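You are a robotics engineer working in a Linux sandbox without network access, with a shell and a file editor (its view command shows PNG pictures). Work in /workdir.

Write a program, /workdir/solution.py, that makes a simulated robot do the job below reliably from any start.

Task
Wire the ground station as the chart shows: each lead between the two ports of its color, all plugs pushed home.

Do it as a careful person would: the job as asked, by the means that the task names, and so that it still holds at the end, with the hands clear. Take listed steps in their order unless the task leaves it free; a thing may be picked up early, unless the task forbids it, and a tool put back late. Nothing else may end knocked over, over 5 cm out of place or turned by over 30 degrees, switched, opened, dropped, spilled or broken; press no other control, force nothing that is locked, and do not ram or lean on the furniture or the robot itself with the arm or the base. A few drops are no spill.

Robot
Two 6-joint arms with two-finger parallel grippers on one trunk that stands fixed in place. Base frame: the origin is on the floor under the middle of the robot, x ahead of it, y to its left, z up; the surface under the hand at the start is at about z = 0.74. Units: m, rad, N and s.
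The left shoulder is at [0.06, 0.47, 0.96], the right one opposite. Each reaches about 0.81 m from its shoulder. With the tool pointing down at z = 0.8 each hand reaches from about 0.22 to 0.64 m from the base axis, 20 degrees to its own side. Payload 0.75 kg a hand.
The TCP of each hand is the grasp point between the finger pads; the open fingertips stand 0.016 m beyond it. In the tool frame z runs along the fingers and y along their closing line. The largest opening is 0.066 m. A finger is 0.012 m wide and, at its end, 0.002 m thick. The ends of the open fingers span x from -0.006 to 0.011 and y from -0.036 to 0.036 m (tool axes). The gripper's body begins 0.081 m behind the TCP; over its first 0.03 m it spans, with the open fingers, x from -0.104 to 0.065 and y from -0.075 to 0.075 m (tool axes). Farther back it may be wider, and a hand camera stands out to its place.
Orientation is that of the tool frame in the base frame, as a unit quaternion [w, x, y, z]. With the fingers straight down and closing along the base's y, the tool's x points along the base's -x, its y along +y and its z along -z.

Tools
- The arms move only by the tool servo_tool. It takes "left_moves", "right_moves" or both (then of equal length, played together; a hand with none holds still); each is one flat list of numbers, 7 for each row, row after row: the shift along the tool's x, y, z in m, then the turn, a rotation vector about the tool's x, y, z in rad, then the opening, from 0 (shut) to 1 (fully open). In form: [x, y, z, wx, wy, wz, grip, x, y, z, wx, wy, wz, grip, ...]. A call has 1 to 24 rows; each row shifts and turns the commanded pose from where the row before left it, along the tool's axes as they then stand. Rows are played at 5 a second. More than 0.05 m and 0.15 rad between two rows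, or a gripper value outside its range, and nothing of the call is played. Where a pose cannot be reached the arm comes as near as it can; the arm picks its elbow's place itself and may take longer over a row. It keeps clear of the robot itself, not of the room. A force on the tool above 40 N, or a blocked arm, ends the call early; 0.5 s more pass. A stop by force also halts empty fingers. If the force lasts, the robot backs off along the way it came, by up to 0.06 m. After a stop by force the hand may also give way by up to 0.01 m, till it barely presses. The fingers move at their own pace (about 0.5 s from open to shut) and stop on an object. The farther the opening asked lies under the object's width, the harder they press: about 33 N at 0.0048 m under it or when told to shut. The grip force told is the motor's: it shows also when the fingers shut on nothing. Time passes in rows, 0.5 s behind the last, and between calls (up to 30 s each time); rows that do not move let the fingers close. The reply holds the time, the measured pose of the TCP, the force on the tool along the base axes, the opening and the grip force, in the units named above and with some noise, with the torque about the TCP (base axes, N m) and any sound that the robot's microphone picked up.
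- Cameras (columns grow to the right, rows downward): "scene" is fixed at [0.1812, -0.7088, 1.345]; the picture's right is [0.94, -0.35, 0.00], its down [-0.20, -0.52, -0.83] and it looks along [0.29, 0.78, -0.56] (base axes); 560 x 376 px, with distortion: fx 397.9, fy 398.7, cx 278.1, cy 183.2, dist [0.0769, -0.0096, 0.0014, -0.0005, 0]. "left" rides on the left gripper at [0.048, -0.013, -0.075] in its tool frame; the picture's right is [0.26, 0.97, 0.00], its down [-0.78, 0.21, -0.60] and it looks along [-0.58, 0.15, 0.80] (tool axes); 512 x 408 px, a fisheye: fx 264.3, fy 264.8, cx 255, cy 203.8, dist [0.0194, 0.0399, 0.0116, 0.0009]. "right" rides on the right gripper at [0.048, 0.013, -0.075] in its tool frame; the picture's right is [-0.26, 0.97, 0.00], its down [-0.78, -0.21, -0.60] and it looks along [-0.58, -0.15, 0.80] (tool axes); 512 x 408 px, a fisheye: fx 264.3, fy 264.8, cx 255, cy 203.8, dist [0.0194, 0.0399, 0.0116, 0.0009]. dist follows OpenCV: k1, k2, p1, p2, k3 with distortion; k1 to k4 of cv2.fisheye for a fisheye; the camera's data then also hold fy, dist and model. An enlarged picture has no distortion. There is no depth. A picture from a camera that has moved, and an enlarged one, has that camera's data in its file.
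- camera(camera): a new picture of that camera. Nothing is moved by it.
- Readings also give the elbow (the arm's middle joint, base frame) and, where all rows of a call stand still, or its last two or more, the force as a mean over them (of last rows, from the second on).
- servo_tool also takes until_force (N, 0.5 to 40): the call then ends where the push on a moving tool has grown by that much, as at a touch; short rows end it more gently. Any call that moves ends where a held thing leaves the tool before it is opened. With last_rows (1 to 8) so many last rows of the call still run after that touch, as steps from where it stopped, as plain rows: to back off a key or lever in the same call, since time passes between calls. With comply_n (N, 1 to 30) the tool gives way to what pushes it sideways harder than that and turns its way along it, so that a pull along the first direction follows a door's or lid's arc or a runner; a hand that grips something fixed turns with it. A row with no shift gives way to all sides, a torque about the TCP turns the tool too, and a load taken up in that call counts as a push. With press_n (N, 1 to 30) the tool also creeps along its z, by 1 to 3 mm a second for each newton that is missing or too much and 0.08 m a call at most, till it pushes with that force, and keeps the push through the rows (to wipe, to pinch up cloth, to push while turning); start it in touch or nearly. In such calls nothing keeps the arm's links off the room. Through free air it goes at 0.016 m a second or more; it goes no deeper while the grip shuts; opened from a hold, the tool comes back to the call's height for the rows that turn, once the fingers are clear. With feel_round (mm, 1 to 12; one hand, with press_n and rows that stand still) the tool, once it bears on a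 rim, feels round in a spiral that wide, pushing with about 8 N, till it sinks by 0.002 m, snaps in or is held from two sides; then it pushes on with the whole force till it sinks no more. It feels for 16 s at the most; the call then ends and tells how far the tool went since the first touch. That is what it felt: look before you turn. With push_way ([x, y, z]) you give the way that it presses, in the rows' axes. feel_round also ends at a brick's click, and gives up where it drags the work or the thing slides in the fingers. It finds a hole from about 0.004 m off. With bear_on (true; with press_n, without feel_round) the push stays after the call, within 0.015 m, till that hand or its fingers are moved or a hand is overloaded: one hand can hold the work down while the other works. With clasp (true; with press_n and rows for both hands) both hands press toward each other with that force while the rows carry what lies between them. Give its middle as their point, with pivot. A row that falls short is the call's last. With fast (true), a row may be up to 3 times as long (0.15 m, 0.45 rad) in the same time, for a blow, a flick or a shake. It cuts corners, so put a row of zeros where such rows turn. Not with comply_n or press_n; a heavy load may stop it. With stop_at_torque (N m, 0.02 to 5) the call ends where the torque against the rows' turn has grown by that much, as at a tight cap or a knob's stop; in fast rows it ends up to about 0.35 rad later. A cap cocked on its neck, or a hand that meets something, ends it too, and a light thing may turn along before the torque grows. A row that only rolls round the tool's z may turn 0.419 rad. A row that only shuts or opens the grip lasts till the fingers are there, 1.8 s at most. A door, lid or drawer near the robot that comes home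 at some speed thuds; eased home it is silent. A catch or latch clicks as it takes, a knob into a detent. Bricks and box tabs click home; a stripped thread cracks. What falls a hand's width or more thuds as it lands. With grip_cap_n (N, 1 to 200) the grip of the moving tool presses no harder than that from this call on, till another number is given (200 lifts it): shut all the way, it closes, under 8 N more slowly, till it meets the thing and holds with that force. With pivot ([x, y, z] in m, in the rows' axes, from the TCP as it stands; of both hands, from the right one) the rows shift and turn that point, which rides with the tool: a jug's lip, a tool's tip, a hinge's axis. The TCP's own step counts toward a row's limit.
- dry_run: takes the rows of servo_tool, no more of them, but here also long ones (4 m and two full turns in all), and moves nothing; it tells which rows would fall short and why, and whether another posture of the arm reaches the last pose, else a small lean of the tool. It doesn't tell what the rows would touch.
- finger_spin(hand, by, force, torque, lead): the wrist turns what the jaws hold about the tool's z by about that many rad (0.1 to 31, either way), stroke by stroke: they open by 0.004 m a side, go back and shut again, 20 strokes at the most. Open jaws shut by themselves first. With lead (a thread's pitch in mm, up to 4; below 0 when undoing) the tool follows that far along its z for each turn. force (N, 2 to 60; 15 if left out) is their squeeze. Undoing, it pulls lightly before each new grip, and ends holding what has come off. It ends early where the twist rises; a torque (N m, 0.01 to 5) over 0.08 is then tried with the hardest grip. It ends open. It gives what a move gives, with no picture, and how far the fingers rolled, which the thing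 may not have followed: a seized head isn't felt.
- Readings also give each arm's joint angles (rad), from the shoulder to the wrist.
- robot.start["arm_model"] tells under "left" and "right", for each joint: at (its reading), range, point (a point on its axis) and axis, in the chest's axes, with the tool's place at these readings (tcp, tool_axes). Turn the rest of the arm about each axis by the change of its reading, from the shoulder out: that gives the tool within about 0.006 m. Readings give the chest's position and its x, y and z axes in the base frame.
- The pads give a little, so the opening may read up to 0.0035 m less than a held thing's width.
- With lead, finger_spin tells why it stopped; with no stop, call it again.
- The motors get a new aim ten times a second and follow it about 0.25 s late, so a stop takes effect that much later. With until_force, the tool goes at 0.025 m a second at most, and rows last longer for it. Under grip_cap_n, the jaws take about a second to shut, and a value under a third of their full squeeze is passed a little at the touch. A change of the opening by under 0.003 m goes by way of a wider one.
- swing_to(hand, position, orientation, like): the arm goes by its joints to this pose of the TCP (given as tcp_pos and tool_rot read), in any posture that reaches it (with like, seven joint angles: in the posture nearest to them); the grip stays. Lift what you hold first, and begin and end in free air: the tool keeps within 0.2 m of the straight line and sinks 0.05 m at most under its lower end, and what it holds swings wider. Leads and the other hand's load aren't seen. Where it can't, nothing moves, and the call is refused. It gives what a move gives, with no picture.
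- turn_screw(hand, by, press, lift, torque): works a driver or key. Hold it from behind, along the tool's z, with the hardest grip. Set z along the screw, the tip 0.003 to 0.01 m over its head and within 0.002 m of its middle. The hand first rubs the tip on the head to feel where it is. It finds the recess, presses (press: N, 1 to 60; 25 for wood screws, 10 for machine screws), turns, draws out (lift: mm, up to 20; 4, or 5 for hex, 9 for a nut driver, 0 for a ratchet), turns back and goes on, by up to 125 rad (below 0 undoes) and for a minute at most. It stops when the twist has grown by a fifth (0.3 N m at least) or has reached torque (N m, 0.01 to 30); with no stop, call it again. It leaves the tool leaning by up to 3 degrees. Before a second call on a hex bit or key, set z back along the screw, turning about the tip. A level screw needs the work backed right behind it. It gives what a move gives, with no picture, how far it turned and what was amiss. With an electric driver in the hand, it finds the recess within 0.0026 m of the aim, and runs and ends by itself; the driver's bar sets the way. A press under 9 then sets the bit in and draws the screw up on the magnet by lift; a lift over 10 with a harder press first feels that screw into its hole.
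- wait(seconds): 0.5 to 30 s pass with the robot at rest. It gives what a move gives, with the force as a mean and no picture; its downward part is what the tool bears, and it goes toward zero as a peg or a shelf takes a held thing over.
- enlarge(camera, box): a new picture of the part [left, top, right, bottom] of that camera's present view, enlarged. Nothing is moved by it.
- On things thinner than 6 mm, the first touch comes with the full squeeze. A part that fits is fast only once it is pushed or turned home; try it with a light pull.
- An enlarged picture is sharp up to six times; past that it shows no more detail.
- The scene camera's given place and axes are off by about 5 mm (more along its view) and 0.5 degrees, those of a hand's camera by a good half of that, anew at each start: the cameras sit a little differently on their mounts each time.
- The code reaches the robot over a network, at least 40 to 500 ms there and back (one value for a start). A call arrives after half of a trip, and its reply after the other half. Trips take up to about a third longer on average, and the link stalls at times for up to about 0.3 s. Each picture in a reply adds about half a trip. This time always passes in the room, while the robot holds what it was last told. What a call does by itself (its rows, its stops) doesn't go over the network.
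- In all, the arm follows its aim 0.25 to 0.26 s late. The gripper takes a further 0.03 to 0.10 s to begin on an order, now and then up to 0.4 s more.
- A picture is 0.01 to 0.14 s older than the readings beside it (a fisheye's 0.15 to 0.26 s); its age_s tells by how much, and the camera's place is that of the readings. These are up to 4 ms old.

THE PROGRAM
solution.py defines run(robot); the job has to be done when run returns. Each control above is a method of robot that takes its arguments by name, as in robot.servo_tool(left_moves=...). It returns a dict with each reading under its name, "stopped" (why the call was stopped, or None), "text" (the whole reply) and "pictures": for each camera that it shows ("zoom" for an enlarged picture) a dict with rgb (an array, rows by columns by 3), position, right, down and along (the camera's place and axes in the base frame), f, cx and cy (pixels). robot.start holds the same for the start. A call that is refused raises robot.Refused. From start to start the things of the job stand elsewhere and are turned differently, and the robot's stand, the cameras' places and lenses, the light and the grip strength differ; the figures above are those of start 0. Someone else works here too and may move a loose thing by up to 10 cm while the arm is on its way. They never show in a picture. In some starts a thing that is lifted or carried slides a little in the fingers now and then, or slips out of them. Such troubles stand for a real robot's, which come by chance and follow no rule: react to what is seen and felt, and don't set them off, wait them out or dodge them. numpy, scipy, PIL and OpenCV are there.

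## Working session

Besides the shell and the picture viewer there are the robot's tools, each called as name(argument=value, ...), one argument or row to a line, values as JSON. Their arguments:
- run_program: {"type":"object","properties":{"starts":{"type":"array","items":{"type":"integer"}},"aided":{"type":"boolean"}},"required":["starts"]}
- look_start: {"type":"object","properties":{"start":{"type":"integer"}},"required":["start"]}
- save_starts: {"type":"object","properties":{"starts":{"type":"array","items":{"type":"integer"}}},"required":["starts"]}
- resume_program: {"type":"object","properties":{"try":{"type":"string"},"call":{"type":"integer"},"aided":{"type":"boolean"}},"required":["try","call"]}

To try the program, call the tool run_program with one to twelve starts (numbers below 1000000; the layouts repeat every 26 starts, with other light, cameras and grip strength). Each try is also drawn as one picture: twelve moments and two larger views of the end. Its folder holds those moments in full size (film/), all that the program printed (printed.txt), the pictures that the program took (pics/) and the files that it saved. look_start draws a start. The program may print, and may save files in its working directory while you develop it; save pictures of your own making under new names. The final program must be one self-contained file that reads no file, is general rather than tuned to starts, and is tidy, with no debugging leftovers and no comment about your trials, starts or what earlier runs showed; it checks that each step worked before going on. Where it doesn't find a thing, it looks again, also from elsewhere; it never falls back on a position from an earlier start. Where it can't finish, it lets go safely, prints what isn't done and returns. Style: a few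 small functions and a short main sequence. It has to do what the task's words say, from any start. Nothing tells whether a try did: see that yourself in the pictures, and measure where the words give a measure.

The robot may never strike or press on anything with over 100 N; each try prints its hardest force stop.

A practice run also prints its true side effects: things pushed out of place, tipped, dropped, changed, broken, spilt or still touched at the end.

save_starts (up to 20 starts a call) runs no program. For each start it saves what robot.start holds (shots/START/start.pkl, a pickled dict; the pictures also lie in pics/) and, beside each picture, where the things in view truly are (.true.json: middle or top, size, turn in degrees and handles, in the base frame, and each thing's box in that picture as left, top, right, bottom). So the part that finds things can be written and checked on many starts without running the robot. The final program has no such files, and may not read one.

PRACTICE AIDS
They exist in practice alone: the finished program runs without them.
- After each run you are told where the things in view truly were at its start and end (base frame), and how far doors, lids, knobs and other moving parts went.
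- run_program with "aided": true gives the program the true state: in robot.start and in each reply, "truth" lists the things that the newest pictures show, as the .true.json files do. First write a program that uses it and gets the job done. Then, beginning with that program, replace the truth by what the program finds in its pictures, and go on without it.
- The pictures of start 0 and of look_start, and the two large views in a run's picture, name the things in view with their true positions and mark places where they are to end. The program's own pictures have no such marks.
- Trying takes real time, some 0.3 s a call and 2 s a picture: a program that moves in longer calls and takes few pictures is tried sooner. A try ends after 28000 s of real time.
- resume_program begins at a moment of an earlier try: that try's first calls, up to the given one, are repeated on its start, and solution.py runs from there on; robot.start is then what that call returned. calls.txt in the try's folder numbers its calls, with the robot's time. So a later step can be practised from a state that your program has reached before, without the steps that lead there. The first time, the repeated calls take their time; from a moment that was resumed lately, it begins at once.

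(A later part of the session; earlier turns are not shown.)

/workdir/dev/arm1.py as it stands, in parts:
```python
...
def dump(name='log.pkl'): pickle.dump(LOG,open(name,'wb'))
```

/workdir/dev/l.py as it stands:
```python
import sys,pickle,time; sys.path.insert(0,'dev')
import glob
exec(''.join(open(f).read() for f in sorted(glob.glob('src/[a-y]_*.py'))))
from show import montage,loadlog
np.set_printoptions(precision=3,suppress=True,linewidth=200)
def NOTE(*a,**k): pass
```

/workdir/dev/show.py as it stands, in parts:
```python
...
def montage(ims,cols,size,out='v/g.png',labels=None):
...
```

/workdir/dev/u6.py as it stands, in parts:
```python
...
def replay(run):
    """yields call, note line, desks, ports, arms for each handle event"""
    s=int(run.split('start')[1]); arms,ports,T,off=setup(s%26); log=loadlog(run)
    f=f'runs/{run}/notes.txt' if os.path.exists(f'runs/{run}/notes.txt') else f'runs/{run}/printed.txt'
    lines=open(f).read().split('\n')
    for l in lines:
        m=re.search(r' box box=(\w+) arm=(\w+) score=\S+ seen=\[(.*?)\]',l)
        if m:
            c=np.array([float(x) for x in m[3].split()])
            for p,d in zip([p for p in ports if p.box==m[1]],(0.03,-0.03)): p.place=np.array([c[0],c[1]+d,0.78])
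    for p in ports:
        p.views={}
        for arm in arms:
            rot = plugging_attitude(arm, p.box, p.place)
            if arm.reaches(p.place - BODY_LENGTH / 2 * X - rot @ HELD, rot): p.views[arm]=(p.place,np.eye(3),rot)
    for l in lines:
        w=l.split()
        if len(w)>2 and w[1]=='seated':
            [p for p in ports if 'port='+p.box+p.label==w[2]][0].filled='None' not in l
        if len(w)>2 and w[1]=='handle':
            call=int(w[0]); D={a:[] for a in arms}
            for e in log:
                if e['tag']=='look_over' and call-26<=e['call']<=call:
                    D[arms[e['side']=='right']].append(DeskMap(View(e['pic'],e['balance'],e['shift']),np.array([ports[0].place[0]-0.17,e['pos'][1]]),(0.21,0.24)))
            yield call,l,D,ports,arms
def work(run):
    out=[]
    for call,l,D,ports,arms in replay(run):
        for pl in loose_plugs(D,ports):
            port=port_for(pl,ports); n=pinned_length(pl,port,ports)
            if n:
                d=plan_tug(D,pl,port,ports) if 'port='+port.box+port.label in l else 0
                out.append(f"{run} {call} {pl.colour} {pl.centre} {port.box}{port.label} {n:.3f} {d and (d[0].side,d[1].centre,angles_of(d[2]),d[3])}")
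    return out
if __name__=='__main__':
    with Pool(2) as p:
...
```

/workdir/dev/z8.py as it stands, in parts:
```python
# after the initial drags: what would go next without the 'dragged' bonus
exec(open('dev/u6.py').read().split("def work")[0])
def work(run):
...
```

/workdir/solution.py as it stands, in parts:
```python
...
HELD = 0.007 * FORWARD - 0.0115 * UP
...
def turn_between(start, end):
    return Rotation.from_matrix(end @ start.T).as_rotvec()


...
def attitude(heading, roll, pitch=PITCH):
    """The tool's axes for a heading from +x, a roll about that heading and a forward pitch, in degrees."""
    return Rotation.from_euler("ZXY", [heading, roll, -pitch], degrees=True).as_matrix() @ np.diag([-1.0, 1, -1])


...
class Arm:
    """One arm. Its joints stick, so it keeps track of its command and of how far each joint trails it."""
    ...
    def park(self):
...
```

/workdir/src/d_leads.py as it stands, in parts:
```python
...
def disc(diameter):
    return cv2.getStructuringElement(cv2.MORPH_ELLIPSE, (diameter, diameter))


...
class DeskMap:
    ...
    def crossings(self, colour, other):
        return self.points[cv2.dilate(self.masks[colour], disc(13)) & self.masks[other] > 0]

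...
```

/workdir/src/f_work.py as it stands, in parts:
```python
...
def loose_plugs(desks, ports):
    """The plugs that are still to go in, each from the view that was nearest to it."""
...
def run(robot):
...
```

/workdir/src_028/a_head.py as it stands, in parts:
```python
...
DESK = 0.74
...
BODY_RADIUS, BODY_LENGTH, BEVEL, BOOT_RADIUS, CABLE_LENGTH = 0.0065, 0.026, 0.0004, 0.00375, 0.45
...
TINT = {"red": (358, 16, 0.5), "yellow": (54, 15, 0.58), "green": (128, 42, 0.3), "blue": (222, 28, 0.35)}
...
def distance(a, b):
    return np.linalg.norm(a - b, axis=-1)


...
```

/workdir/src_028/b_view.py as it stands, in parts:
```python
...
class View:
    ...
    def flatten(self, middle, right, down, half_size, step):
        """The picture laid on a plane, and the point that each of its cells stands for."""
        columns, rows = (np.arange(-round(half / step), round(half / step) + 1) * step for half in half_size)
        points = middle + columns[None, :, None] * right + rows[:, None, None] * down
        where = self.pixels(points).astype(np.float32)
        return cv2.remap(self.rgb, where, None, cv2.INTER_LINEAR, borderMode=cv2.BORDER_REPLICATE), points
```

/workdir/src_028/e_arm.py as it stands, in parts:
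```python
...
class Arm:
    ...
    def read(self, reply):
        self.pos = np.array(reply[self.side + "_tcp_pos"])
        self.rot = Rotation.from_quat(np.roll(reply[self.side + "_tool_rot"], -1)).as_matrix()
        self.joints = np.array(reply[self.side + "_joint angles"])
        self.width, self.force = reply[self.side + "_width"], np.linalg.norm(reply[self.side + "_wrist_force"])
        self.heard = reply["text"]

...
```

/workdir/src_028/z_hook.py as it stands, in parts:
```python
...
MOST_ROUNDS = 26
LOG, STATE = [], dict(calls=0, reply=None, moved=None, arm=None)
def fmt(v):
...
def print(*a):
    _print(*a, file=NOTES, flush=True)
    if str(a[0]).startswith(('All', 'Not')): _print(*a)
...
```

```bash
cd /workdir && cat > dev/z9.py <<'E'
exec(open('dev/u6.py').read().split("def work")[0])
def covers(d,colour,other,size=21):
    return cv2.morphologyEx(d.masks[colour], cv2.MORPH_CLOSE, disc(size)) & d.masks[other] > 0
def work(run):
    out=[]; lines=open(f'runs/{run}/notes.txt').read().split('\n')
    for call,l,D,ports,arms in replay(run):
        i=lines.index(l)
        if lines[i+1].split()[1:2] in (['plugs'],['handle']) or 'arm=None' in l: continue
        colour=l.split()[2][7:]; at=np.array([float(x) for x in re.findall(r'\[(.*?)\]',l)[0].split()])
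        P=[p for p in loose_plugs(D,ports) if p.colour==colour and distance(p.centre,at)<0.02]
        if not P: continue
        p=P[0]; d=p.seen_in; goal=p.port.place; res=[]; show=None
        for other in TINT:
            if other==colour: continue
            adj=[distance(q,p.centre) for q in d.crossings(colour,other) if (q-p.centre)[1]*(q-goal)[1]<0]
            adj=[a for a in adj if a<0.15]
            cov=[distance(q,p.centre) for q in d.points[covers(d,colour,other)] if (q-p.centre)[1]*(q-goal)[1]<0]
            cov=[a for a in cov if a<0.15]
            if adj: res.append(f"{other}{'*' if all(q.filled for q in ports if q.colour==other) else ''} adj {len(adj)} {min(adj):.2f}-{max(adj):.2f} cov {len(cov)}"+(f" {min(cov):.2f}-{max(cov):.2f}" if cov else ''))
        if res:
            mid=p.centre-0.06*p.axis
            rgb,pts=d.view.flatten(np.r_[mid[:2],DESK+BODY_RADIUS],-Y,-X,(0.11,0.08),0.0007)
            out.append((f"{run} L{int(run.split('start')[1])%26} {call} {colour} {p.centre[:2]} {p.port.box}{p.port.label} {'TUG' if 'plan' in lines[i+1] else ''} | "+' | '.join(res),rgb*255))
    return out
if __name__=='__main__':
    R=[]
    with Pool(2) as p:
        for o in p.imap(work,sys.argv[1:]): R+=o
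    for i,(l,_) in enumerate(R): print(i,l)
    pickle.dump(R,open('v/z9.pkl','wb'))
    montage([r[1] for r in R[:42]],6,315,labels=[f'{i} {R[i][0].split()[3]}' for i in range(len(R))])
E
python3 dev/z9.py $(ls runs | grep '^02[7-9]_' | grep -v '028_start144\|178')
```

```text
multiprocessing.pool.RemoteTraceback: 
"""
Traceback (most recent call last):
  File "/workdir/dev/z9.py", line 6, in work
    for call,l,D,ports,arms in replay(run):
                               ~~~~~~^^^^^
  File "<string>", line 6, in replay
  File "<string>", line 6, in setup
TypeError: 'list' object is not callable
"""

The above exception was the direct cause of the following exception:

Traceback (most recent call last):
  File "/workdir/dev/z9.py", line 28, in <module>
    for o in p.imap(work,sys.argv[1:]): R+=o
             ~~~~~~^^^^^^^^^^^^^^^^^^^
TypeError: 'list' object is not callable
```

View /workdir/v/g.png

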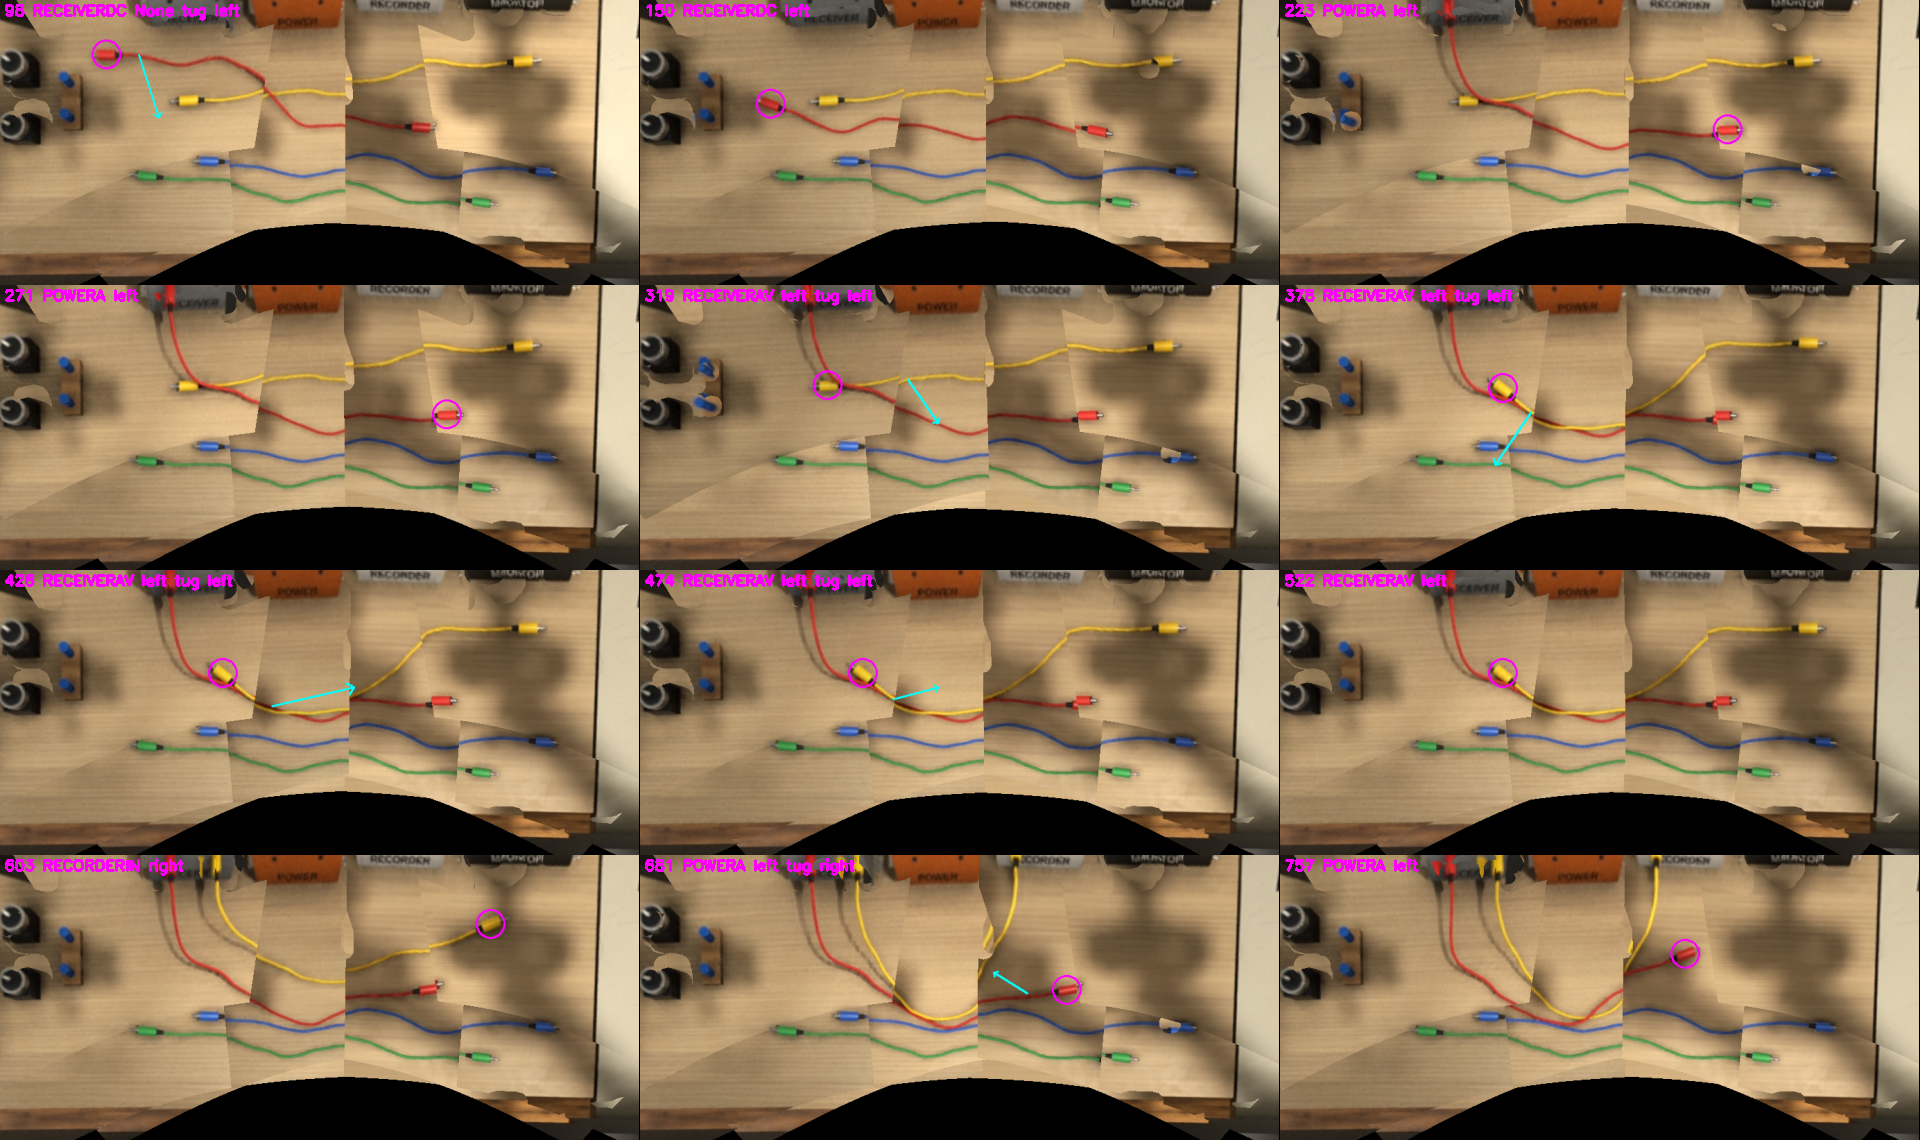

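```bash
cd /workdir && sed -i 's/\bR=\[\]/RES=[]/; s/R+=o/RES+=o/; s/enumerate(R)/enumerate(RES)/; s/dump(R,/dump(RES,/; s/in R\[:42\]/in RES[:42]/; s/{R\[i\]/{RES[i]/; s/len(R))/len(RES))/' dev/z9.py && python3 dev/z9.py $(ls runs | grep '^02[7-9]_' | grep -v '028_start144\|178')
```

```text
0 027_start104 L0 326 yellow [0.413 0.241] RECEIVERAV TUG | red adj 59 0.01-0.02 cov 0
1 027_start104 L0 384 yellow [0.408 0.182] RECEIVERAV TUG | red adj 64 0.01-0.02 cov 0
2 027_start104 L0 445 yellow [0.379 0.107] RECEIVERAV  | red adj 34 0.01-0.02 cov 0
3 027_start104 L0 524 yellow [ 0.409 -0.195] RECORDERIN  | red adj 135 0.08-0.12 cov 0
4 027_start104 L0 605 red [ 0.391 -0.105] POWERA TUG | yellow* adj 37 0.14-0.15 cov 0
5 027_start104 L0 681 red [ 0.388 -0.073] POWERA  | yellow* adj 35 0.11-0.12 cov 0
6 027_start104 L0 832 blue [0.316 0.188] POWERB  | red* adj 237 0.02-0.08 cov 0 | yellow* adj 107 0.09-0.13 cov 0
7 027_start105 L1 373 red [ 0.381 -0.109] POWERA  | blue adj 50 0.03-0.05 cov 0
8 027_start105 L1 533 blue [0.319 0.199] POWERB  | red* adj 127 0.02-0.13 cov 0 | yellow* adj 97 0.08-0.11 cov 0
9 027_start106 L2 266 red [ 0.416 -0.005] POWERA  | yellow adj 79 0.11-0.13 cov 0
10 027_start106 L2 419 yellow [ 0.331 -0.152] RECORDERIN  | green adj 28 0.14-0.15 cov 0
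11 027_start106 L2 584 blue [0.348 0.274] POWERB  | red* adj 102 0.01-0.03 cov 3 0.02-0.02
12 027_start106 L2 744 green [0.321 0.194] RECORDEROUT  | yellow* adj 224 0.09-0.15 cov 0
13 027_start107 L3 246 yellow [ 0.405 -0.106] RECORDERIN  | red adj 60 0.07-0.09 cov 0
14 027_start107 L3 408 red [ 0.365 -0.115] POWERA  | yellow* adj 21 0.14-0.15 cov 0
15 027_start107 L3 565 blue [0.322 0.266] POWERB  | red* adj 220 0.01-0.11 cov 0 | yellow* adj 246 0.07-0.14 cov 0
16 027_start107 L3 815 green [0.29  0.129] RECORDEROUT  | yellow* adj 1 0.02-0.02 cov 0
17 027_start108 L4 407 yellow [0.315 0.332] RECEIVERAV  | red* adj 56 0.07-0.08 cov 2 0.08-0.08
18 027_start108 L4 571 blue [0.307 0.189] POWERB  | red* adj 42 0.01-0.02 cov 0 | yellow* adj 29 0.08-0.10 cov 0 | green adj 33 0.01-0.01 cov 0
19 027_start108 L4 681 blue [0.438 0.074] POWERB TUG | red* adj 50 0.01-0.02 cov 0
20 027_start108 L4 765 blue [0.369 0.039] POWERB  | red* adj 44 0.01-0.02 cov 0 | yellow* adj 3 0.02-0.02 cov 0
21 027_start109 L5 655 blue [0.316 0.202] POWERB  | red* adj 139 0.04-0.08 cov 0 | yellow* adj 94 0.09-0.12 cov 0
22 027_start110 L6 358 red [0.438 0.153] RECEIVERDC TUG | yellow adj 23 0.01-0.02 cov 0
23 027_start110 L6 416 yellow [ 0.398 -0.183] RECORDERIN  | red adj 214 0.01-0.09 cov 0
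24 027_start110 L6 934 blue [0.341 0.24 ] POWERB  | red* adj 46 0.03-0.04 cov 0
25 027_start111 L7 178 yellow [ 0.466 -0.216] RECORDERIN  | red adj 61 0.13-0.14 cov 0 | blue adj 37 0.08-0.10 cov 0
26 027_start111 L7 333 red [0.441 0.203] RECEIVERDC TUG | yellow* adj 58 0.01-0.02 cov 0
27 027_start111 L7 389 red [0.44  0.203] RECEIVERDC TUG | yellow* adj 15 0.01-0.02 cov 0
28 027_start111 L7 445 red [0.441 0.203] RECEIVERDC TUG | yellow* adj 27 0.01-0.02 cov 0
29 027_start111 L7 501 red [0.44  0.202] RECEIVERDC  | yellow* adj 17 0.01-0.02 cov 0
30 027_start111 L7 557 red [0.44  0.203] RECEIVERDC  | yellow* adj 8 0.01-0.02 cov 0
31 027_start111 L7 613 blue [ 0.416 -0.14 ] MONITORDC  | red adj 16 0.01-0.01 cov 0
32 027_start111 L7 698 blue [0.347 0.206] POWERB  | red adj 4 0.09-0.09 cov 0 | yellow* adj 50 0.06-0.07 cov 0
33 027_start111 L7 852 red [0.397 0.131] RECEIVERDC  | yellow* adj 85 0.01-0.02 cov 0
34 027_start111 L7 1025 red [ 0.392 -0.094] POWERA  | yellow* adj 81 0.06-0.15 cov 2 0.06-0.06 | blue* adj 99 0.07-0.10 cov 0
35 027_start112 L8 348 red [ 0.344 -0.136] POWERA  | blue adj 73 0.07-0.10 cov 0
36 027_start112 L8 506 blue [0.331 0.189] POWERB  | red* adj 209 0.01-0.11 cov 0 | yellow* adj 172 0.08-0.14 cov 0
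37 027_start113 L9 629 blue [0.256 0.182] POWERB  | green adj 112 0.03-0.05 cov 7 0.04-0.05
38 027_start117 L13 338 blue [0.376 0.156] POWERB  | yellow* adj 42 0.07-0.08 cov 0
39 027_start117 L13 572 red [ 0.356 -0.143] POWERA  | yellow* adj 110 0.12-0.15 cov 0 | blue* adj 38 0.01-0.02 cov 0
40 027_start118 L14 101 blue [ 0.364 -0.385] MONITORDC  | red adj 42 0.06-0.07 cov 0
41 027_start118 L14 637 red [ 0.349 -0.215] POWERA  | blue* adj 238 0.01-0.10 cov 0
42 028_start118 L14 101 blue [ 0.364 -0.384] MONITORDC  | red adj 44 0.06-0.07 cov 0
43 028_start118 L14 649 red [ 0.349 -0.216] POWERA  | blue* adj 236 0.01-0.10 cov 0
44 028_start119 L15 180 yellow [ 0.399 -0.16 ] RECORDERIN  | red adj 102 0.11-0.14 cov 0
45 028_start119 L15 338 red [ 0.39  -0.061] POWERA  | yellow* adj 70 0.13-0.15 cov 0
46 028_start119 L15 500 blue [0.299 0.246] POWERB  | red* adj 163 0.01-0.06 cov 0
47 028_start121 L17 164 red [0.42  0.331] RECEIVERDC  | blue adj 152 0.01-0.08 cov 0
48 028_start121 L17 502 blue [0.369 0.215] POWERB  | red* adj 96 0.07-0.10 cov 0
49 028_start121 L17 584 yellow [0.419 0.249] RECEIVERAV TUG | red* adj 116 0.01-0.04 cov 0
50 028_start121 L17 659 yellow [0.378 0.242] RECEIVERAV  | red* adj 41 0.03-0.04 cov 0
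51 028_start121 L17 745 yellow [ 0.385 -0.204] RECORDERIN  | blue* adj 128 0.02-0.15 cov 7 0.03-0.03
52 028_start121 L17 907 green [0.296 0.13 ] RECORDEROUT  | yellow* adj 1 0.02-0.02 cov 1 0.02-0.02
53 028_start124 L20 154 red [0.392 0.435] RECEIVERDC  | blue adj 70 0.08-0.09 cov 0
54 028_start124 L20 307 yellow [0.416 0.388] RECEIVERAV TUG | red* adj 65 0.00-0.01 cov 22 0.00-0.01
55 028_start124 L20 615 blue [0.334 0.307] POWERB  | red* adj 214 0.01-0.10 cov 0 | yellow* adj 225 0.08-0.15 cov 0
56 028_start125 L21 250 yellow [ 0.38  -0.237] RECORDERIN  | red adj 56 0.13-0.15 cov 0
57 028_start125 L21 655 blue [0.306 0.17 ] POWERB  | red* adj 62 0.01-0.02 cov 0
58 028_start130 L0 326 yellow [0.414 0.241] RECEIVERAV TUG | red adj 73 0.01-0.02 cov 0
59 028_start130 L0 386 yellow [0.411 0.187] RECEIVERAV TUG | red adj 59 0.01-0.02 cov 0
60 028_start130 L0 434 yellow [0.41  0.187] RECEIVERAV TUG | red adj 54 0.01-0.02 cov 0
61 028_start130 L0 482 yellow [0.41  0.187] RECEIVERAV TUG | red adj 56 0.01-0.02 cov 0
62 028_start130 L0 530 yellow [0.411 0.187] RECEIVERAV  | red adj 53 0.01-0.02 cov 0
63 028_start130 L0 692 red [ 0.34  -0.046] POWERA TUG | yellow* adj 76 0.11-0.13 cov 0 | blue adj 131 0.01-0.09 cov 0
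64 028_start130 L0 830 blue [0.32  0.184] POWERB  | red adj 47 0.07-0.09 cov 0
65 028_start130 L0 909 red [ 0.339 -0.049] POWERA  | yellow* adj 38 0.10-0.12 cov 0
66 028_start130 L0 1072 green [0.289 0.117] RECORDEROUT  | yellow* adj 1 0.01-0.01 cov 1 0.01-0.01
67 028_start136 L6 359 yellow [ 0.39  -0.171] RECORDERIN  | red adj 314 0.01-0.11 cov 0
68 028_start136 L6 444 red [0.359 0.159] RECEIVERDC  | yellow* adj 30 0.01-0.02 cov 0
69 028_start136 L6 518 red [ 0.454 -0.083] POWERA  | yellow* adj 23 0.09-0.10 cov 0
70 028_start136 L6 676 blue [0.358 0.251] POWERB  | red* adj 108 0.03-0.05 cov 0 | yellow* adj 121 0.01-0.06 cov 0
71 028_start137 L7 179 yellow [ 0.464 -0.216] RECORDERIN  | red adj 64 0.13-0.15 cov 0 | blue adj 26 0.08-0.10 cov 0
72 028_start137 L7 332 red [0.442 0.203] RECEIVERDC TUG | yellow* adj 61 0.01-0.02 cov 0
73 028_start137 L7 399 red [0.437 0.196] RECEIVERDC TUG | yellow* adj 63 0.01-0.02 cov 0
74 028_start137 L7 466 red [0.387 0.181] RECEIVERDC  | yellow* adj 71 0.01-0.02 cov 0
75 028_start137 L7 557 red [0.393 0.181] RECEIVERDC  | yellow* adj 41 0.01-0.02 cov 0
76 028_start137 L7 633 red [0.389 0.18 ] RECEIVERDC TUG | yellow* adj 75 0.01-0.02 cov 0
77 028_start137 L7 793 blue [0.347 0.2  ] POWERB  | yellow* adj 90 0.06-0.08 cov 0
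78 028_start137 L7 870 red [0.4   0.151] RECEIVERDC  | yellow* adj 75 0.01-0.02 cov 0
79 028_start137 L7 1616 red [ 0.391 -0.052] RECEIVERDC  | yellow* adj 68 0.01-0.06 cov 0 | green* adj 43 0.02-0.02 cov 0 | blue* adj 84 0.07-0.09 cov 8 0.08-0.08
80 028_start137 L7 1853 blue [ 0.391 -0.082] MONITORDC TUG | green* adj 164 0.01-0.05 cov 0
81 028_start137 L7 2054 blue [0.324 0.182] POWERB  | red adj 119 0.01-0.05 cov 0 | yellow* adj 54 0.05-0.07 cov 0
82 028_start137 L7 2340 red [ 0.449 -0.015] RECEIVERDC  | yellow* adj 73 0.01-0.07 cov 0 | blue* adj 54 0.08-0.09 cov 12 0.09-0.09
83 028_start142 L12 235 red [ 0.403 -0.079] POWERA  | blue adj 26 0.02-0.03 cov 0
84 028_start142 L12 390 blue [0.428 0.218] POWERB  | red* adj 255 0.01-0.13 cov 0 | yellow adj 122 0.01-0.15 cov 0
85 028_start142 L12 462 blue [0.424 0.208] POWERB TUG | red* adj 343 0.01-0.15 cov 0 | yellow adj 6 0.04-0.07 cov 0
86 028_start142 L12 537 blue [0.428 0.194] POWERB TUG | red* adj 303 0.01-0.13 cov 0 | yellow adj 135 0.03-0.14 cov 0
87 028_start142 L12 613 blue [0.436 0.146] POWERB TUG | red* adj 178 0.01-0.08 cov 0 | yellow adj 19 0.03-0.04 cov 0
88 028_start142 L12 686 blue [0.387 0.094] POWERB  | red* adj 70 0.01-0.04 cov 0 | yellow adj 37 0.01-0.01 cov 0
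89 028_start142 L12 763 yellow [0.439 0.208] RECEIVERAV TUG | red* adj 20 0.01-0.02 cov 0
90 028_start142 L12 839 yellow [0.422 0.17 ] RECEIVERAV TUG | red* adj 61 0.01-0.02 cov 0
91 028_start142 L12 922 yellow [0.414 0.159] RECEIVERAV TUG | red* adj 77 0.01-0.02 cov 0
92 028_start142 L12 1001 yellow [0.393 0.124] RECEIVERAV  | red* adj 73 0.01-0.02 cov 0
93 028_start142 L12 1464 yellow [ 0.406 -0.122] RECORDERIN  | green* adj 88 0.02-0.03 cov 13 0.02-0.03
94 028_start152 L22 489 blue [0.308 0.25 ] POWERB  | red* adj 144 0.02-0.12 cov 0 | yellow* adj 104 0.10-0.13 cov 0 | green adj 175 0.01-0.03 cov 3 0.02-0.02
95 028_start152 L22 649 green [0.361 0.209] RECORDEROUT TUG | red* adj 94 0.01-0.11 cov 0 | yellow* adj 82 0.02-0.10 cov 0
96 028_start152 L22 745 green [0.327 0.14 ] RECORDEROUT TUG | red* adj 76 0.01-0.06 cov 0 | yellow* adj 175 0.01-0.15 cov 0 | blue* adj 68 0.08-0.09 cov 6 0.09-0.09
97 028_start152 L22 837 green [0.375 0.056] RECORDEROUT TUG | yellow* adj 8 0.02-0.02 cov 0 | blue* adj 186 0.01-0.06 cov 0
98 028_start152 L22 930 green [ 0.383 -0.066] RECORDEROUT  | blue* adj 15 0.01-0.02 cov 0
99 029_start137 L7 293 red [ 0.407 -0.099] POWERA  | yellow adj 113 0.02-0.13 cov 0 | blue adj 195 0.01-0.14 cov 0
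100 029_start137 L7 915 yellow [0.352 0.332] RECEIVERAV  | red* adj 37 0.07-0.08 cov 2 0.07-0.07
101 029_start137 L7 996 yellow [0.355 0.14 ] RECORDERIN  | red* adj 132 0.08-0.15 cov 0
102 029_start137 L7 1826 blue [0.37  0.194] POWERB  | red* adj 31 0.02-0.03 cov 0 | yellow* adj 7 0.02-0.02 cov 0
103 029_start137 L7 1992 blue [0.307 0.156] MONITORDC TUG | red* adj 27 0.10-0.14 cov 0 | yellow* adj 66 0.10-0.13 cov 0 | green adj 145 0.08-0.12 cov 0
104 029_start137 L7 2074 blue [0.3   0.159] MONITORDC TUG | red* adj 6 0.15-0.15 cov 0 | green adj 195 0.07-0.12 cov 6 0.12-0.12
105 029_start137 L7 2074 green [0.246 0.116] RECORDEROUT  | blue adj 120 0.01-0.08 cov 0
106 029_start144 L14 104 blue [ 0.364 -0.383] MONITORDC  | red adj 39 0.06-0.07 cov 0
107 029_start156 L0 322 yellow [0.415 0.24 ] RECEIVERAV TUG | red adj 60 0.01-0.02 cov 0
108 029_start156 L0 381 yellow [0.411 0.189] RECEIVERAV TUG | red adj 47 0.01-0.02 cov 0
109 029_start156 L0 429 yellow [0.411 0.189] RECEIVERAV TUG | red adj 49 0.01-0.02 cov 0
110 029_start156 L0 477 yellow [0.411 0.19 ] RECEIVERAV TUG | red adj 43 0.01-0.02 cov 0
111 029_start156 L0 525 yellow [0.411 0.189] RECEIVERAV  | red adj 51 0.01-0.02 cov 0
112 029_start156 L0 760 red [ 0.417 -0.074] POWERA  | yellow* adj 32 0.09-0.11 cov 0
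113 029_start156 L0 924 blue [0.314 0.184] POWERB  | red* adj 196 0.03-0.09 cov 0 | green adj 4 0.01-0.01 cov 0
114 029_start162 L6 204 yellow [0.382 0.214] RECEIVERAV  | red adj 17 0.01-0.02 cov 0
115 029_start162 L6 264 red [0.381 0.314] RECEIVERDC  | blue adj 32 0.01-0.02 cov 0
116 029_start162 L6 348 yellow [0.373 0.213] RECEIVERAV TUG | blue adj 45 0.01-0.02 cov 0
117 029_start162 L6 396 red [ 0.365 -0.128] POWERA  | yellow adj 129 0.02-0.05 cov 0
118 029_start162 L6 482 yellow [0.371 0.239] RECEIVERAV TUG | blue adj 6 0.01-0.01 cov 0
119 029_start162 L6 779 yellow [0.303 0.267] RECEIVERAV  | green adj 35 0.01-0.02 cov 0
120 029_start163 L7 340 red [ 0.399 -0.073] POWERA  | yellow adj 77 0.06-0.12 cov 0 | blue adj 141 0.01-0.14 cov 0
121 029_start163 L7 423 yellow [0.396 0.31 ] RECEIVERAV TUG | red* adj 64 0.01-0.02 cov 18 0.01-0.01
122 029_start163 L7 1153 yellow [0.346 0.306] RECEIVERAV  | red* adj 61 0.05-0.06 cov 6 0.05-0.05
123 029_start163 L7 1923 blue [0.388 0.046] MONITORDC  | red* adj 6 0.13-0.15 cov 0 | yellow* adj 43 0.01-0.01 cov 0
124 029_start168 L12 237 red [ 0.396 -0.079] POWERA  | yellow adj 50 0.04-0.15 cov 0 | blue adj 108 0.10-0.14 cov 0
125 029_start168 L12 403 blue [0.422 0.19 ] POWERB  | red* adj 37 0.14-0.14 cov 0
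126 029_start168 L12 477 yellow [0.426 0.279] RECEIVERAV TUG | red* adj 176 0.01-0.05 cov 7 0.02-0.02 | green adj 82 0.09-0.11 cov 0
127 029_start168 L12 558 yellow [0.37  0.168] RECEIVERAV  | red* adj 3 0.02-0.02 cov 0
128 029_start168 L12 721 yellow [ 0.401 -0.154] RECORDERIN  | blue* adj 46 0.08-0.12 cov 0
129 029_start168 L12 886 green [0.318 0.134] RECORDEROUT TUG | red* adj 10 0.01-0.01 cov 0 | yellow* adj 341 0.01-0.09 cov 0
130 029_start170 L14 101 blue [ 0.364 -0.383] MONITORDC  | red adj 35 0.06-0.07 cov 0
131 029_start170 L14 326 blue [0.436 0.035] POWERB  | yellow adj 58 0.02-0.05 cov 0
132 029_start170 L14 406 red [ 0.333 -0.227] POWERA  | blue* adj 54 0.08-0.10 cov 0
133 029_start174 L18 182 red [ 0.425 -0.238] POWERA  | yellow adj 49 0.01-0.15 cov 0 | blue adj 49 0.09-0.12 cov 0
134 029_start174 L18 264 yellow [0.32  0.196] RECEIVERAV  | red* adj 43 0.06-0.07 cov 1 0.07-0.07
135 029_start174 L18 341 yellow [ 0.468 -0.258] RECORDERIN  | blue adj 13 0.11-0.12 cov 0
136 029_start179 L23 336 blue [0.387 0.202] POWERB  | yellow* adj 88 0.02-0.04 cov 0
137 029_start179 L23 749 green [0.287 0.151] RECORDEROUT TUG | red* adj 189 0.01-0.06 cov 0 | yellow* adj 282 0.01-0.12 cov 0
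138 029_start179 L23 842 green [0.3   0.067] RECORDEROUT  | yellow* adj 21 0.01-0.01 cov 0
139 029_start181 L25 180 yellow [ 0.377 -0.179] RECORDERIN  | red adj 114 0.11-0.15 cov 0
140 029_start181 L25 500 red [ 0.438 -0.073] POWERA  | yellow* adj 9 0.09-0.10 cov 0
141 029_start181 L25 657 blue [0.357 0.263] POWERB  | yellow* adj 65 0.03-0.05 cov 0
142 029_start189 L7 290 red [ 0.397 -0.073] POWERA  | yellow adj 139 0.06-0.12 cov 0 | blue adj 197 0.01-0.13 cov 0
143 029_start189 L7 756 yellow [0.364 0.308] RECEIVERAV  | red* adj 104 0.02-0.02 cov 33 0.02-0.02
144 029_start189 L7 1331 blue [0.434 0.148] POWERB TUG | yellow* adj 100 0.01-0.03 cov 0
145 029_start189 L7 1355 blue [0.432 0.149] POWERB TUG | yellow* adj 102 0.01-0.03 cov 0
```

View /workdir/v/g.png

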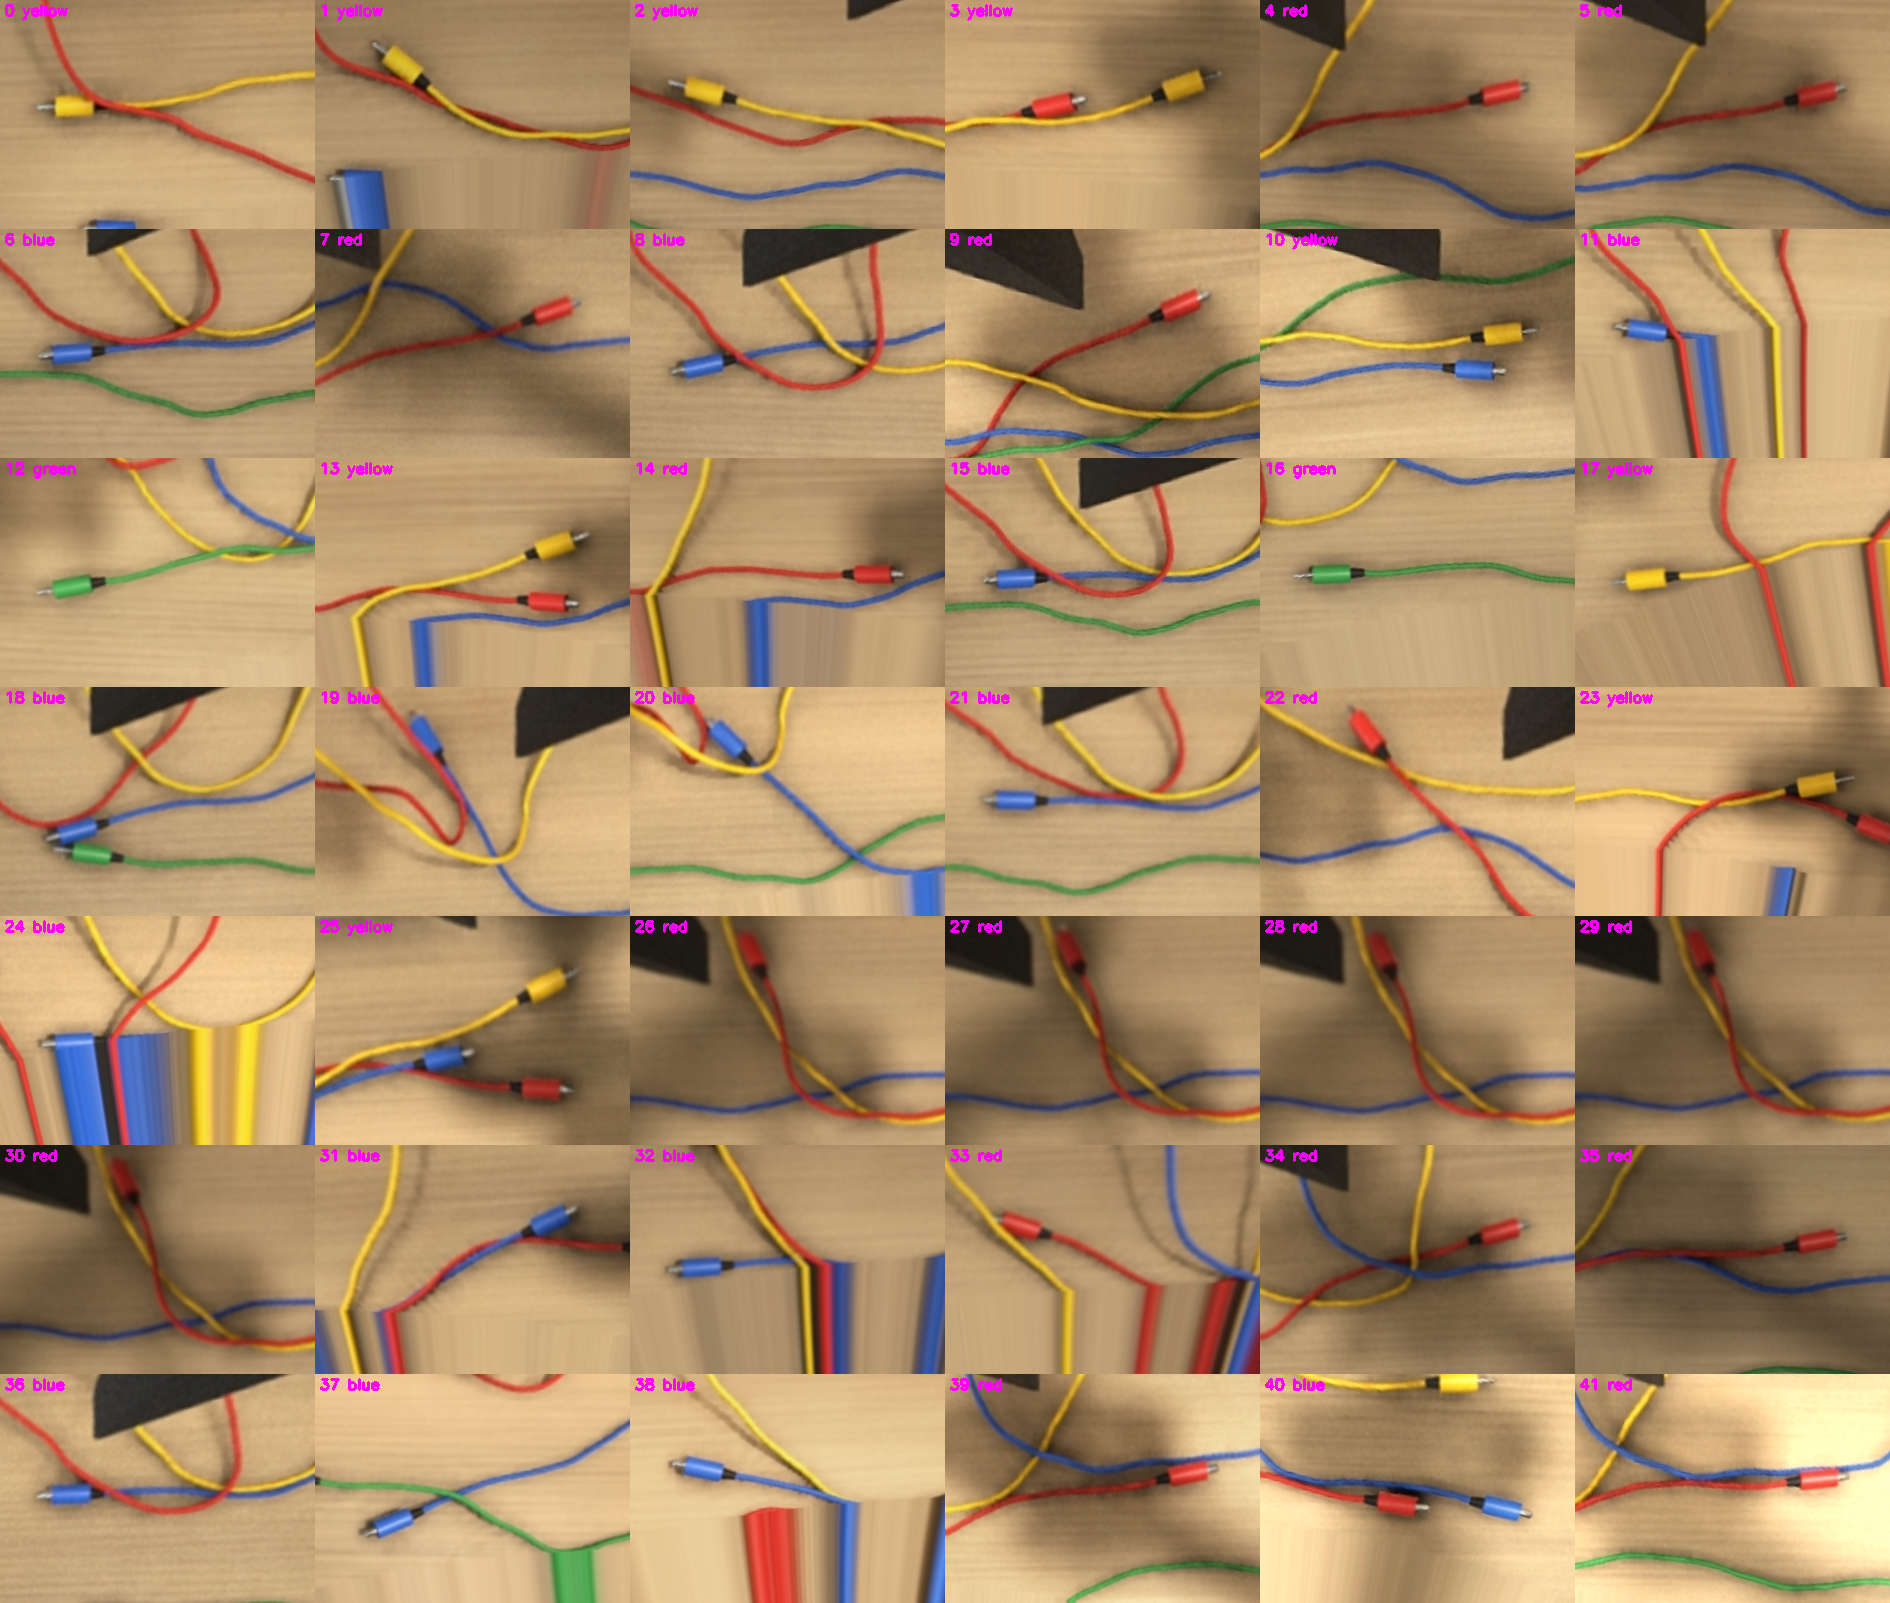

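```bash
cd /workdir && cp -r src src_029 && cat dev/t1.py | head -30; grep -l dry_run dev/*.py runs/*/solution.py 2>/dev/null | head; ls runs | head -30 | tr '\n' ' '; ls runs/029_start189
```

```text
# offline: which arm / slant / tug for each true plug; view poses reachable
exec(open('dev/l.py').read())
import json
class R: pass
def setup(s):
    r=R(); r.start=pickle.load(open(f'shots/{s}/start.pkl','rb')); arms=[Arm(r,x) for x in ('left','right')]
    T={}; off=0
    for c in ('scene','left','right'):
        for t in json.load(open(f'shots/{s}/pics/000_{c}.true.json'))['things']:
            if t['name']=='peg block': off=t['centre'][1]-0.415
            if 'plug' in t['name']: T[(t['name'].split()[0],'L' if t['centre'][1]>0.03 else 'R')]=t
    ports=[]
    for box,y in zip(CHART,(0.24,0.085,-0.07,-0.24)):
        for m,d in zip(CHART[box],(0.03,-0.03)):
            p=Port(box,*m,np.array([0.53,y+off+d,0.78]))
            for arm in arms:
                rot = plugging_attitude(arm, box, np.array([0.53, y+off, 0.78]))
                if arm.reaches(p.place - BODY_LENGTH / 2 * X - rot @ HELD, rot): p.views[arm]=(p.place,np.eye(3),rot)
            ports.append(p)
    return arms,ports,T,off
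if __name__=='__main__':
  for s in range(26):
    arms,ports,T,off=setup(s); row=f'{s:2d} {off:+.2f} '+' '.join(''.join(a.side[0] for a in p.views).ljust(2) for p in ports)+' | '
    for c in ('red','blue','yellow','green'):
        for k in 'LR':
            t=T.get((c,k))
            if not t: row+='   ?   '; continue
            h=np.radians(t['yaw']-90); ax=np.array([np.cos(h),np.sin(h),0]); 
            ax*=np.sign(ax[1])*(1 if k=='L' else -1)
            pl=Spot(c,np.array(t['centre']),ax); port=port_for(pl,ports); a=arm_for(pl,port,ports)
dev/x1.py
dev/x2.py
runs/013_start0/solution.py
runs/018_start8/solution.py
runs/019_start8/solution.py
002_start1 004_start0 005_start0 006_start0 007_start0 008_start0 009_start1 009_start10 009_start18 009_start5 010_start0 010_start1 010_start18 010_start20 011_start0 012_start0 013_start0 014_start0 015_start8 016_start0 016_start13 017_start10 017_start13 017_start18 017_start5 018_start8 019_start8 020_start10 020_start18 021_start1 calls.txt
film
film.png
log.pkl
notes.txt
pics
printed.txt
solution.py
```

```bash
cd /workdir && cat dev/x2.py; head -c 2500 runs/019_start8/printed.txt; ls runs/019_start8 runs/018_start8
```

```text
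import pickle
def NOTE(*a, **k): pass
def run(robot):
    arms = [Arm(robot, s) for s in ("left", "right")]
    for arm in arms: arm.park()
    arm = arms[1]
    for y in (-0.3, -0.1):
      for p in (20, 30, 40, 48):
        for h in (110, 120, 130, 140, 150, 165):
            row = ''
            for x in (0.19, 0.2, 0.21, 0.22, 0.23):
                rot = attitude(h, 0, p); pos = np.array([x, y, 0.7465]) - rot @ HELD
                rows, last = [], arm.aim
                for q, R in ((pos + 0.1 * Z + 0.05 * X, attitude(h / 2, 0, 10)), (pos + 0.1 * Z+ 0.05 * X, rot), (pos, rot)):
                    rows += [*last[1].T @ (q - last[0]), *last[1].T @ turn_between(last[1], R), 0.55]; last = q, R
                t = robot.dry_run(right_moves=[float(v) for v in rows])['text']
                row += '.' if 'every row' in t else 'B' if 'body' in t else 'x'
            c = (pos + CORNERS @ rot.T)[:, 0] - x
            print(y, p, h, row, arm.reaches(pos, rot), c.min().round(3), c.argmin() % 6, c[[0,1,2,3,5,6,7,8,9,11]].min().round(3))
-0.3 20 110 BBBBB True -0.067 2 -0.067
-0.3 20 120 BBBB. True -0.06 2 -0.06
-0.3 20 130 BBBB. True -0.061 4 -0.052
-0.3 20 140 BBB.. True -0.064 4 -0.041
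-0.3 20 150 BB... True -0.066 4 -0.03
-0.3 20 165 B.... True -0.064 4 -0.011
-0.3 30 110 BBBBB True -0.062 2 -0.062
-0.3 30 120 BBBB. True -0.052 2 -0.052
-0.3 30 130 BBB.. True -0.044 4 -0.041
-0.3 30 140 BB... True -0.045 4 -0.028
-0.3 30 150 B.... True -0.044 4 -0.015
-0.3 30 165 ..... True -0.04 4 -0.01
-0.3 40 110 BBBBB True -0.056 2 -0.056
-0.3 40 120 BBB.. True -0.044 2 -0.044
-0.3 40 130 BB... True -0.031 2 -0.031
-0.3 40 140 B.... True -0.024 4 -0.016
-0.3 40 150 ..... True -0.021 4 -0.013
-0.3 40 165 ..... True -0.014 4 -0.01
-0.3 48 110 BBBB. False -0.052 2 -0.052
-0.3 48 120 BBB.. True -0.038 2 -0.038
-0.3 48 130 BB... True -0.023 2 -0.023
-0.3 48 140 B.... True -0.014 0 -0.014
-0.3 48 150 ..... True -0.012 0 -0.012
-0.3 48 165 ..... True -0.009 0 -0.009
-0.1 20 110 BBBBB True -0.067 2 -0.067
-0.1 20 120 BBBB. True -0.06 2 -0.06
-0.1 20 130 BBBB. True -0.061 4 -0.052
-0.1 20 140 BBB.. True -0.064 4 -0.041
-0.1 20 150 BB... True -0.066 4 -0.03
-0.1 20 165 B.... True -0.064 4 -0.011
-0.1 30 110 BBBBB True -0.062 2 -0.062
-0.1 30 120 BBBB. True -0.052 2 -0.052
-0.1 30 130 BBB.. True -0.044 4 -0.041
-0.1 30 140 BB... True -0.045 4 -0.028
-0.1 30 150 B.... True -0.044 4 -0.015
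-0.1 30 165 ..... True -0.04 4 -0.01
-0.1 40 110 BBBBB True -0.056 2 -0.056
-0.1 40 120 BBB.. True -0.044 2 -0.044
-0.1 40 130 BB... True -0.031 2 -0.031
-0.1 40 140 B.... True -0.024 4 -0.016
-0.1 40 150 ..... True -0.021 4 -0.013
-0.1 40 165 ..... True -0.014 4 -0.01
-0.1 48 110 BBBB. True -0.052 2 -0.052
-0.1 48 120 BBB.. True -0.038 2 -0.038
-0.1 48 130 BB... True -0.023 2 -0.023
-0.1 48 140 B.... True -0.014 0 -0.014
-0.1 48 150 ..... True -0.012 0 -0.012
-0.1 48 165 ..... True -0.009 0 -0.009
runs/018_start8:
calls.txt
film
film.png
pics
printed.txt
solution.py
x1.pkl

runs/019_start8:
calls.txt
film
film.png
pics
printed.txt
solution.py
```

```bash
cd /workdir && cat > dev/x3.py <<'E'

import pickle
def NOTE(*a, **k): pass
def run(robot):
    arms = [Arm(robot, s) for s in ("left", "right")]
    for arm in arms: arm.park()
    arm = arms[1]; out = []
    for y in (-0.36, -0.26, -0.17, -0.08, 0.0, 0.08):
        for h in (-90, -60, -40, -20, 0, 20, 40, 60, 90):
            for x in (0.23, 0.25, 0.27, 0.29, 0.31, 0.33, 0.35):
                rot = attitude(h, 0); pos = np.array([x, y, 0.7465]) - rot @ HELD
                rows, last = [], arm.aim
                for q, R in ((pos + 0.12 * Z + 0.08 * X, attitude(h / 2, 0, 10)), (pos + 0.1 * Z + 0.08 * X, attitude(h, 0, 15)), (pos, rot)):
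                    rows += [*last[1].T @ (q - last[0]), *last[1].T @ turn_between(last[1], R), 0.55]; last = q, R
                t = robot.dry_run(right_moves=[float(v) for v in rows])['text']
                out.append((x, y, h, t))
    pickle.dump(out, open('x3.pkl', 'wb'))
E
cat src/[a-y]_*.py dev/x3.py > solution.py
```

```text
(no output)
```

run_program(
  starts=[8],
  aided=true,
)

```text
start 8: the program ran to its end; ended at 112 s after 384 calls; force stops 0; side effects: none; picture: runs/030_start8/film.png
truly, at the start (base frame, m): red lead middle [0.318, 0.124, 0.743]; red plug middle [0.296, 0.371, 0.746], turned -174.0 degrees; red plug middle [0.348, -0.122, 0.746], turned -172.0 degrees; blue lead middle [0.326, 0.0, 0.744]; blue plug middle [0.333, 0.246, 0.746], turned 174.0 degrees; blue plug middle [0.324, -0.248, 0.746], turned -179.0 degrees; yellow lead middle [0.422, -0.04, 0.743]; yellow plug middle [0.39, 0.208, 0.746], turned -173.0 degrees; yellow plug middle [0.451, -0.288, 0.746], turned -173.0 degrees; green lead middle [0.248, -0.062, 0.743]; green plug middle [0.245, 0.188, 0.746], turned -179.0 degrees; green plug middle [0.251, -0.312, 0.746], turned -179.0 degrees; blue stick end middle [0.395, 0.415, 0.759], turned -90.0 degrees; blue stick end middle [0.445, 0.415, 0.759], turned -90.0 degrees; peg block middle [0.42, 0.415, 0.747], turned -90.0 degrees; stick gimbal middle [0.38, 0.485, 0.762], turned -90.0 degrees
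truly, at the end (base frame, m): red lead middle [0.318, 0.124, 0.743]; red plug middle [0.296, 0.371, 0.746], turned -174.0 degrees; red plug middle [0.348, -0.122, 0.746], turned -172.0 degrees; blue lead middle [0.326, 0.0, 0.744]; blue plug middle [0.333, 0.246, 0.746], turned 174.0 degrees; blue plug middle [0.324, -0.248, 0.746], turned -179.0 degrees; yellow lead middle [0.422, -0.04, 0.743]; yellow plug middle [0.39, 0.208, 0.746], turned -173.0 degrees; yellow plug middle [0.451, -0.288, 0.746], turned -173.0 degrees; green lead middle [0.248, -0.062, 0.743]; green plug middle [0.245, 0.188, 0.746], turned -179.0 degrees; green plug middle [0.251, -0.312, 0.746], turned -179.0 degrees; blue stick end middle [0.395, 0.415, 0.759], turned -90.0 degrees; peg block middle [0.42, 0.415, 0.747], turned -90.0 degrees; blue stick end middle [0.445, 0.415, 0.759], turned -90.0 degrees; stick gimbal middle [0.38, 0.485, 0.762], turned -90.0 degrees
```

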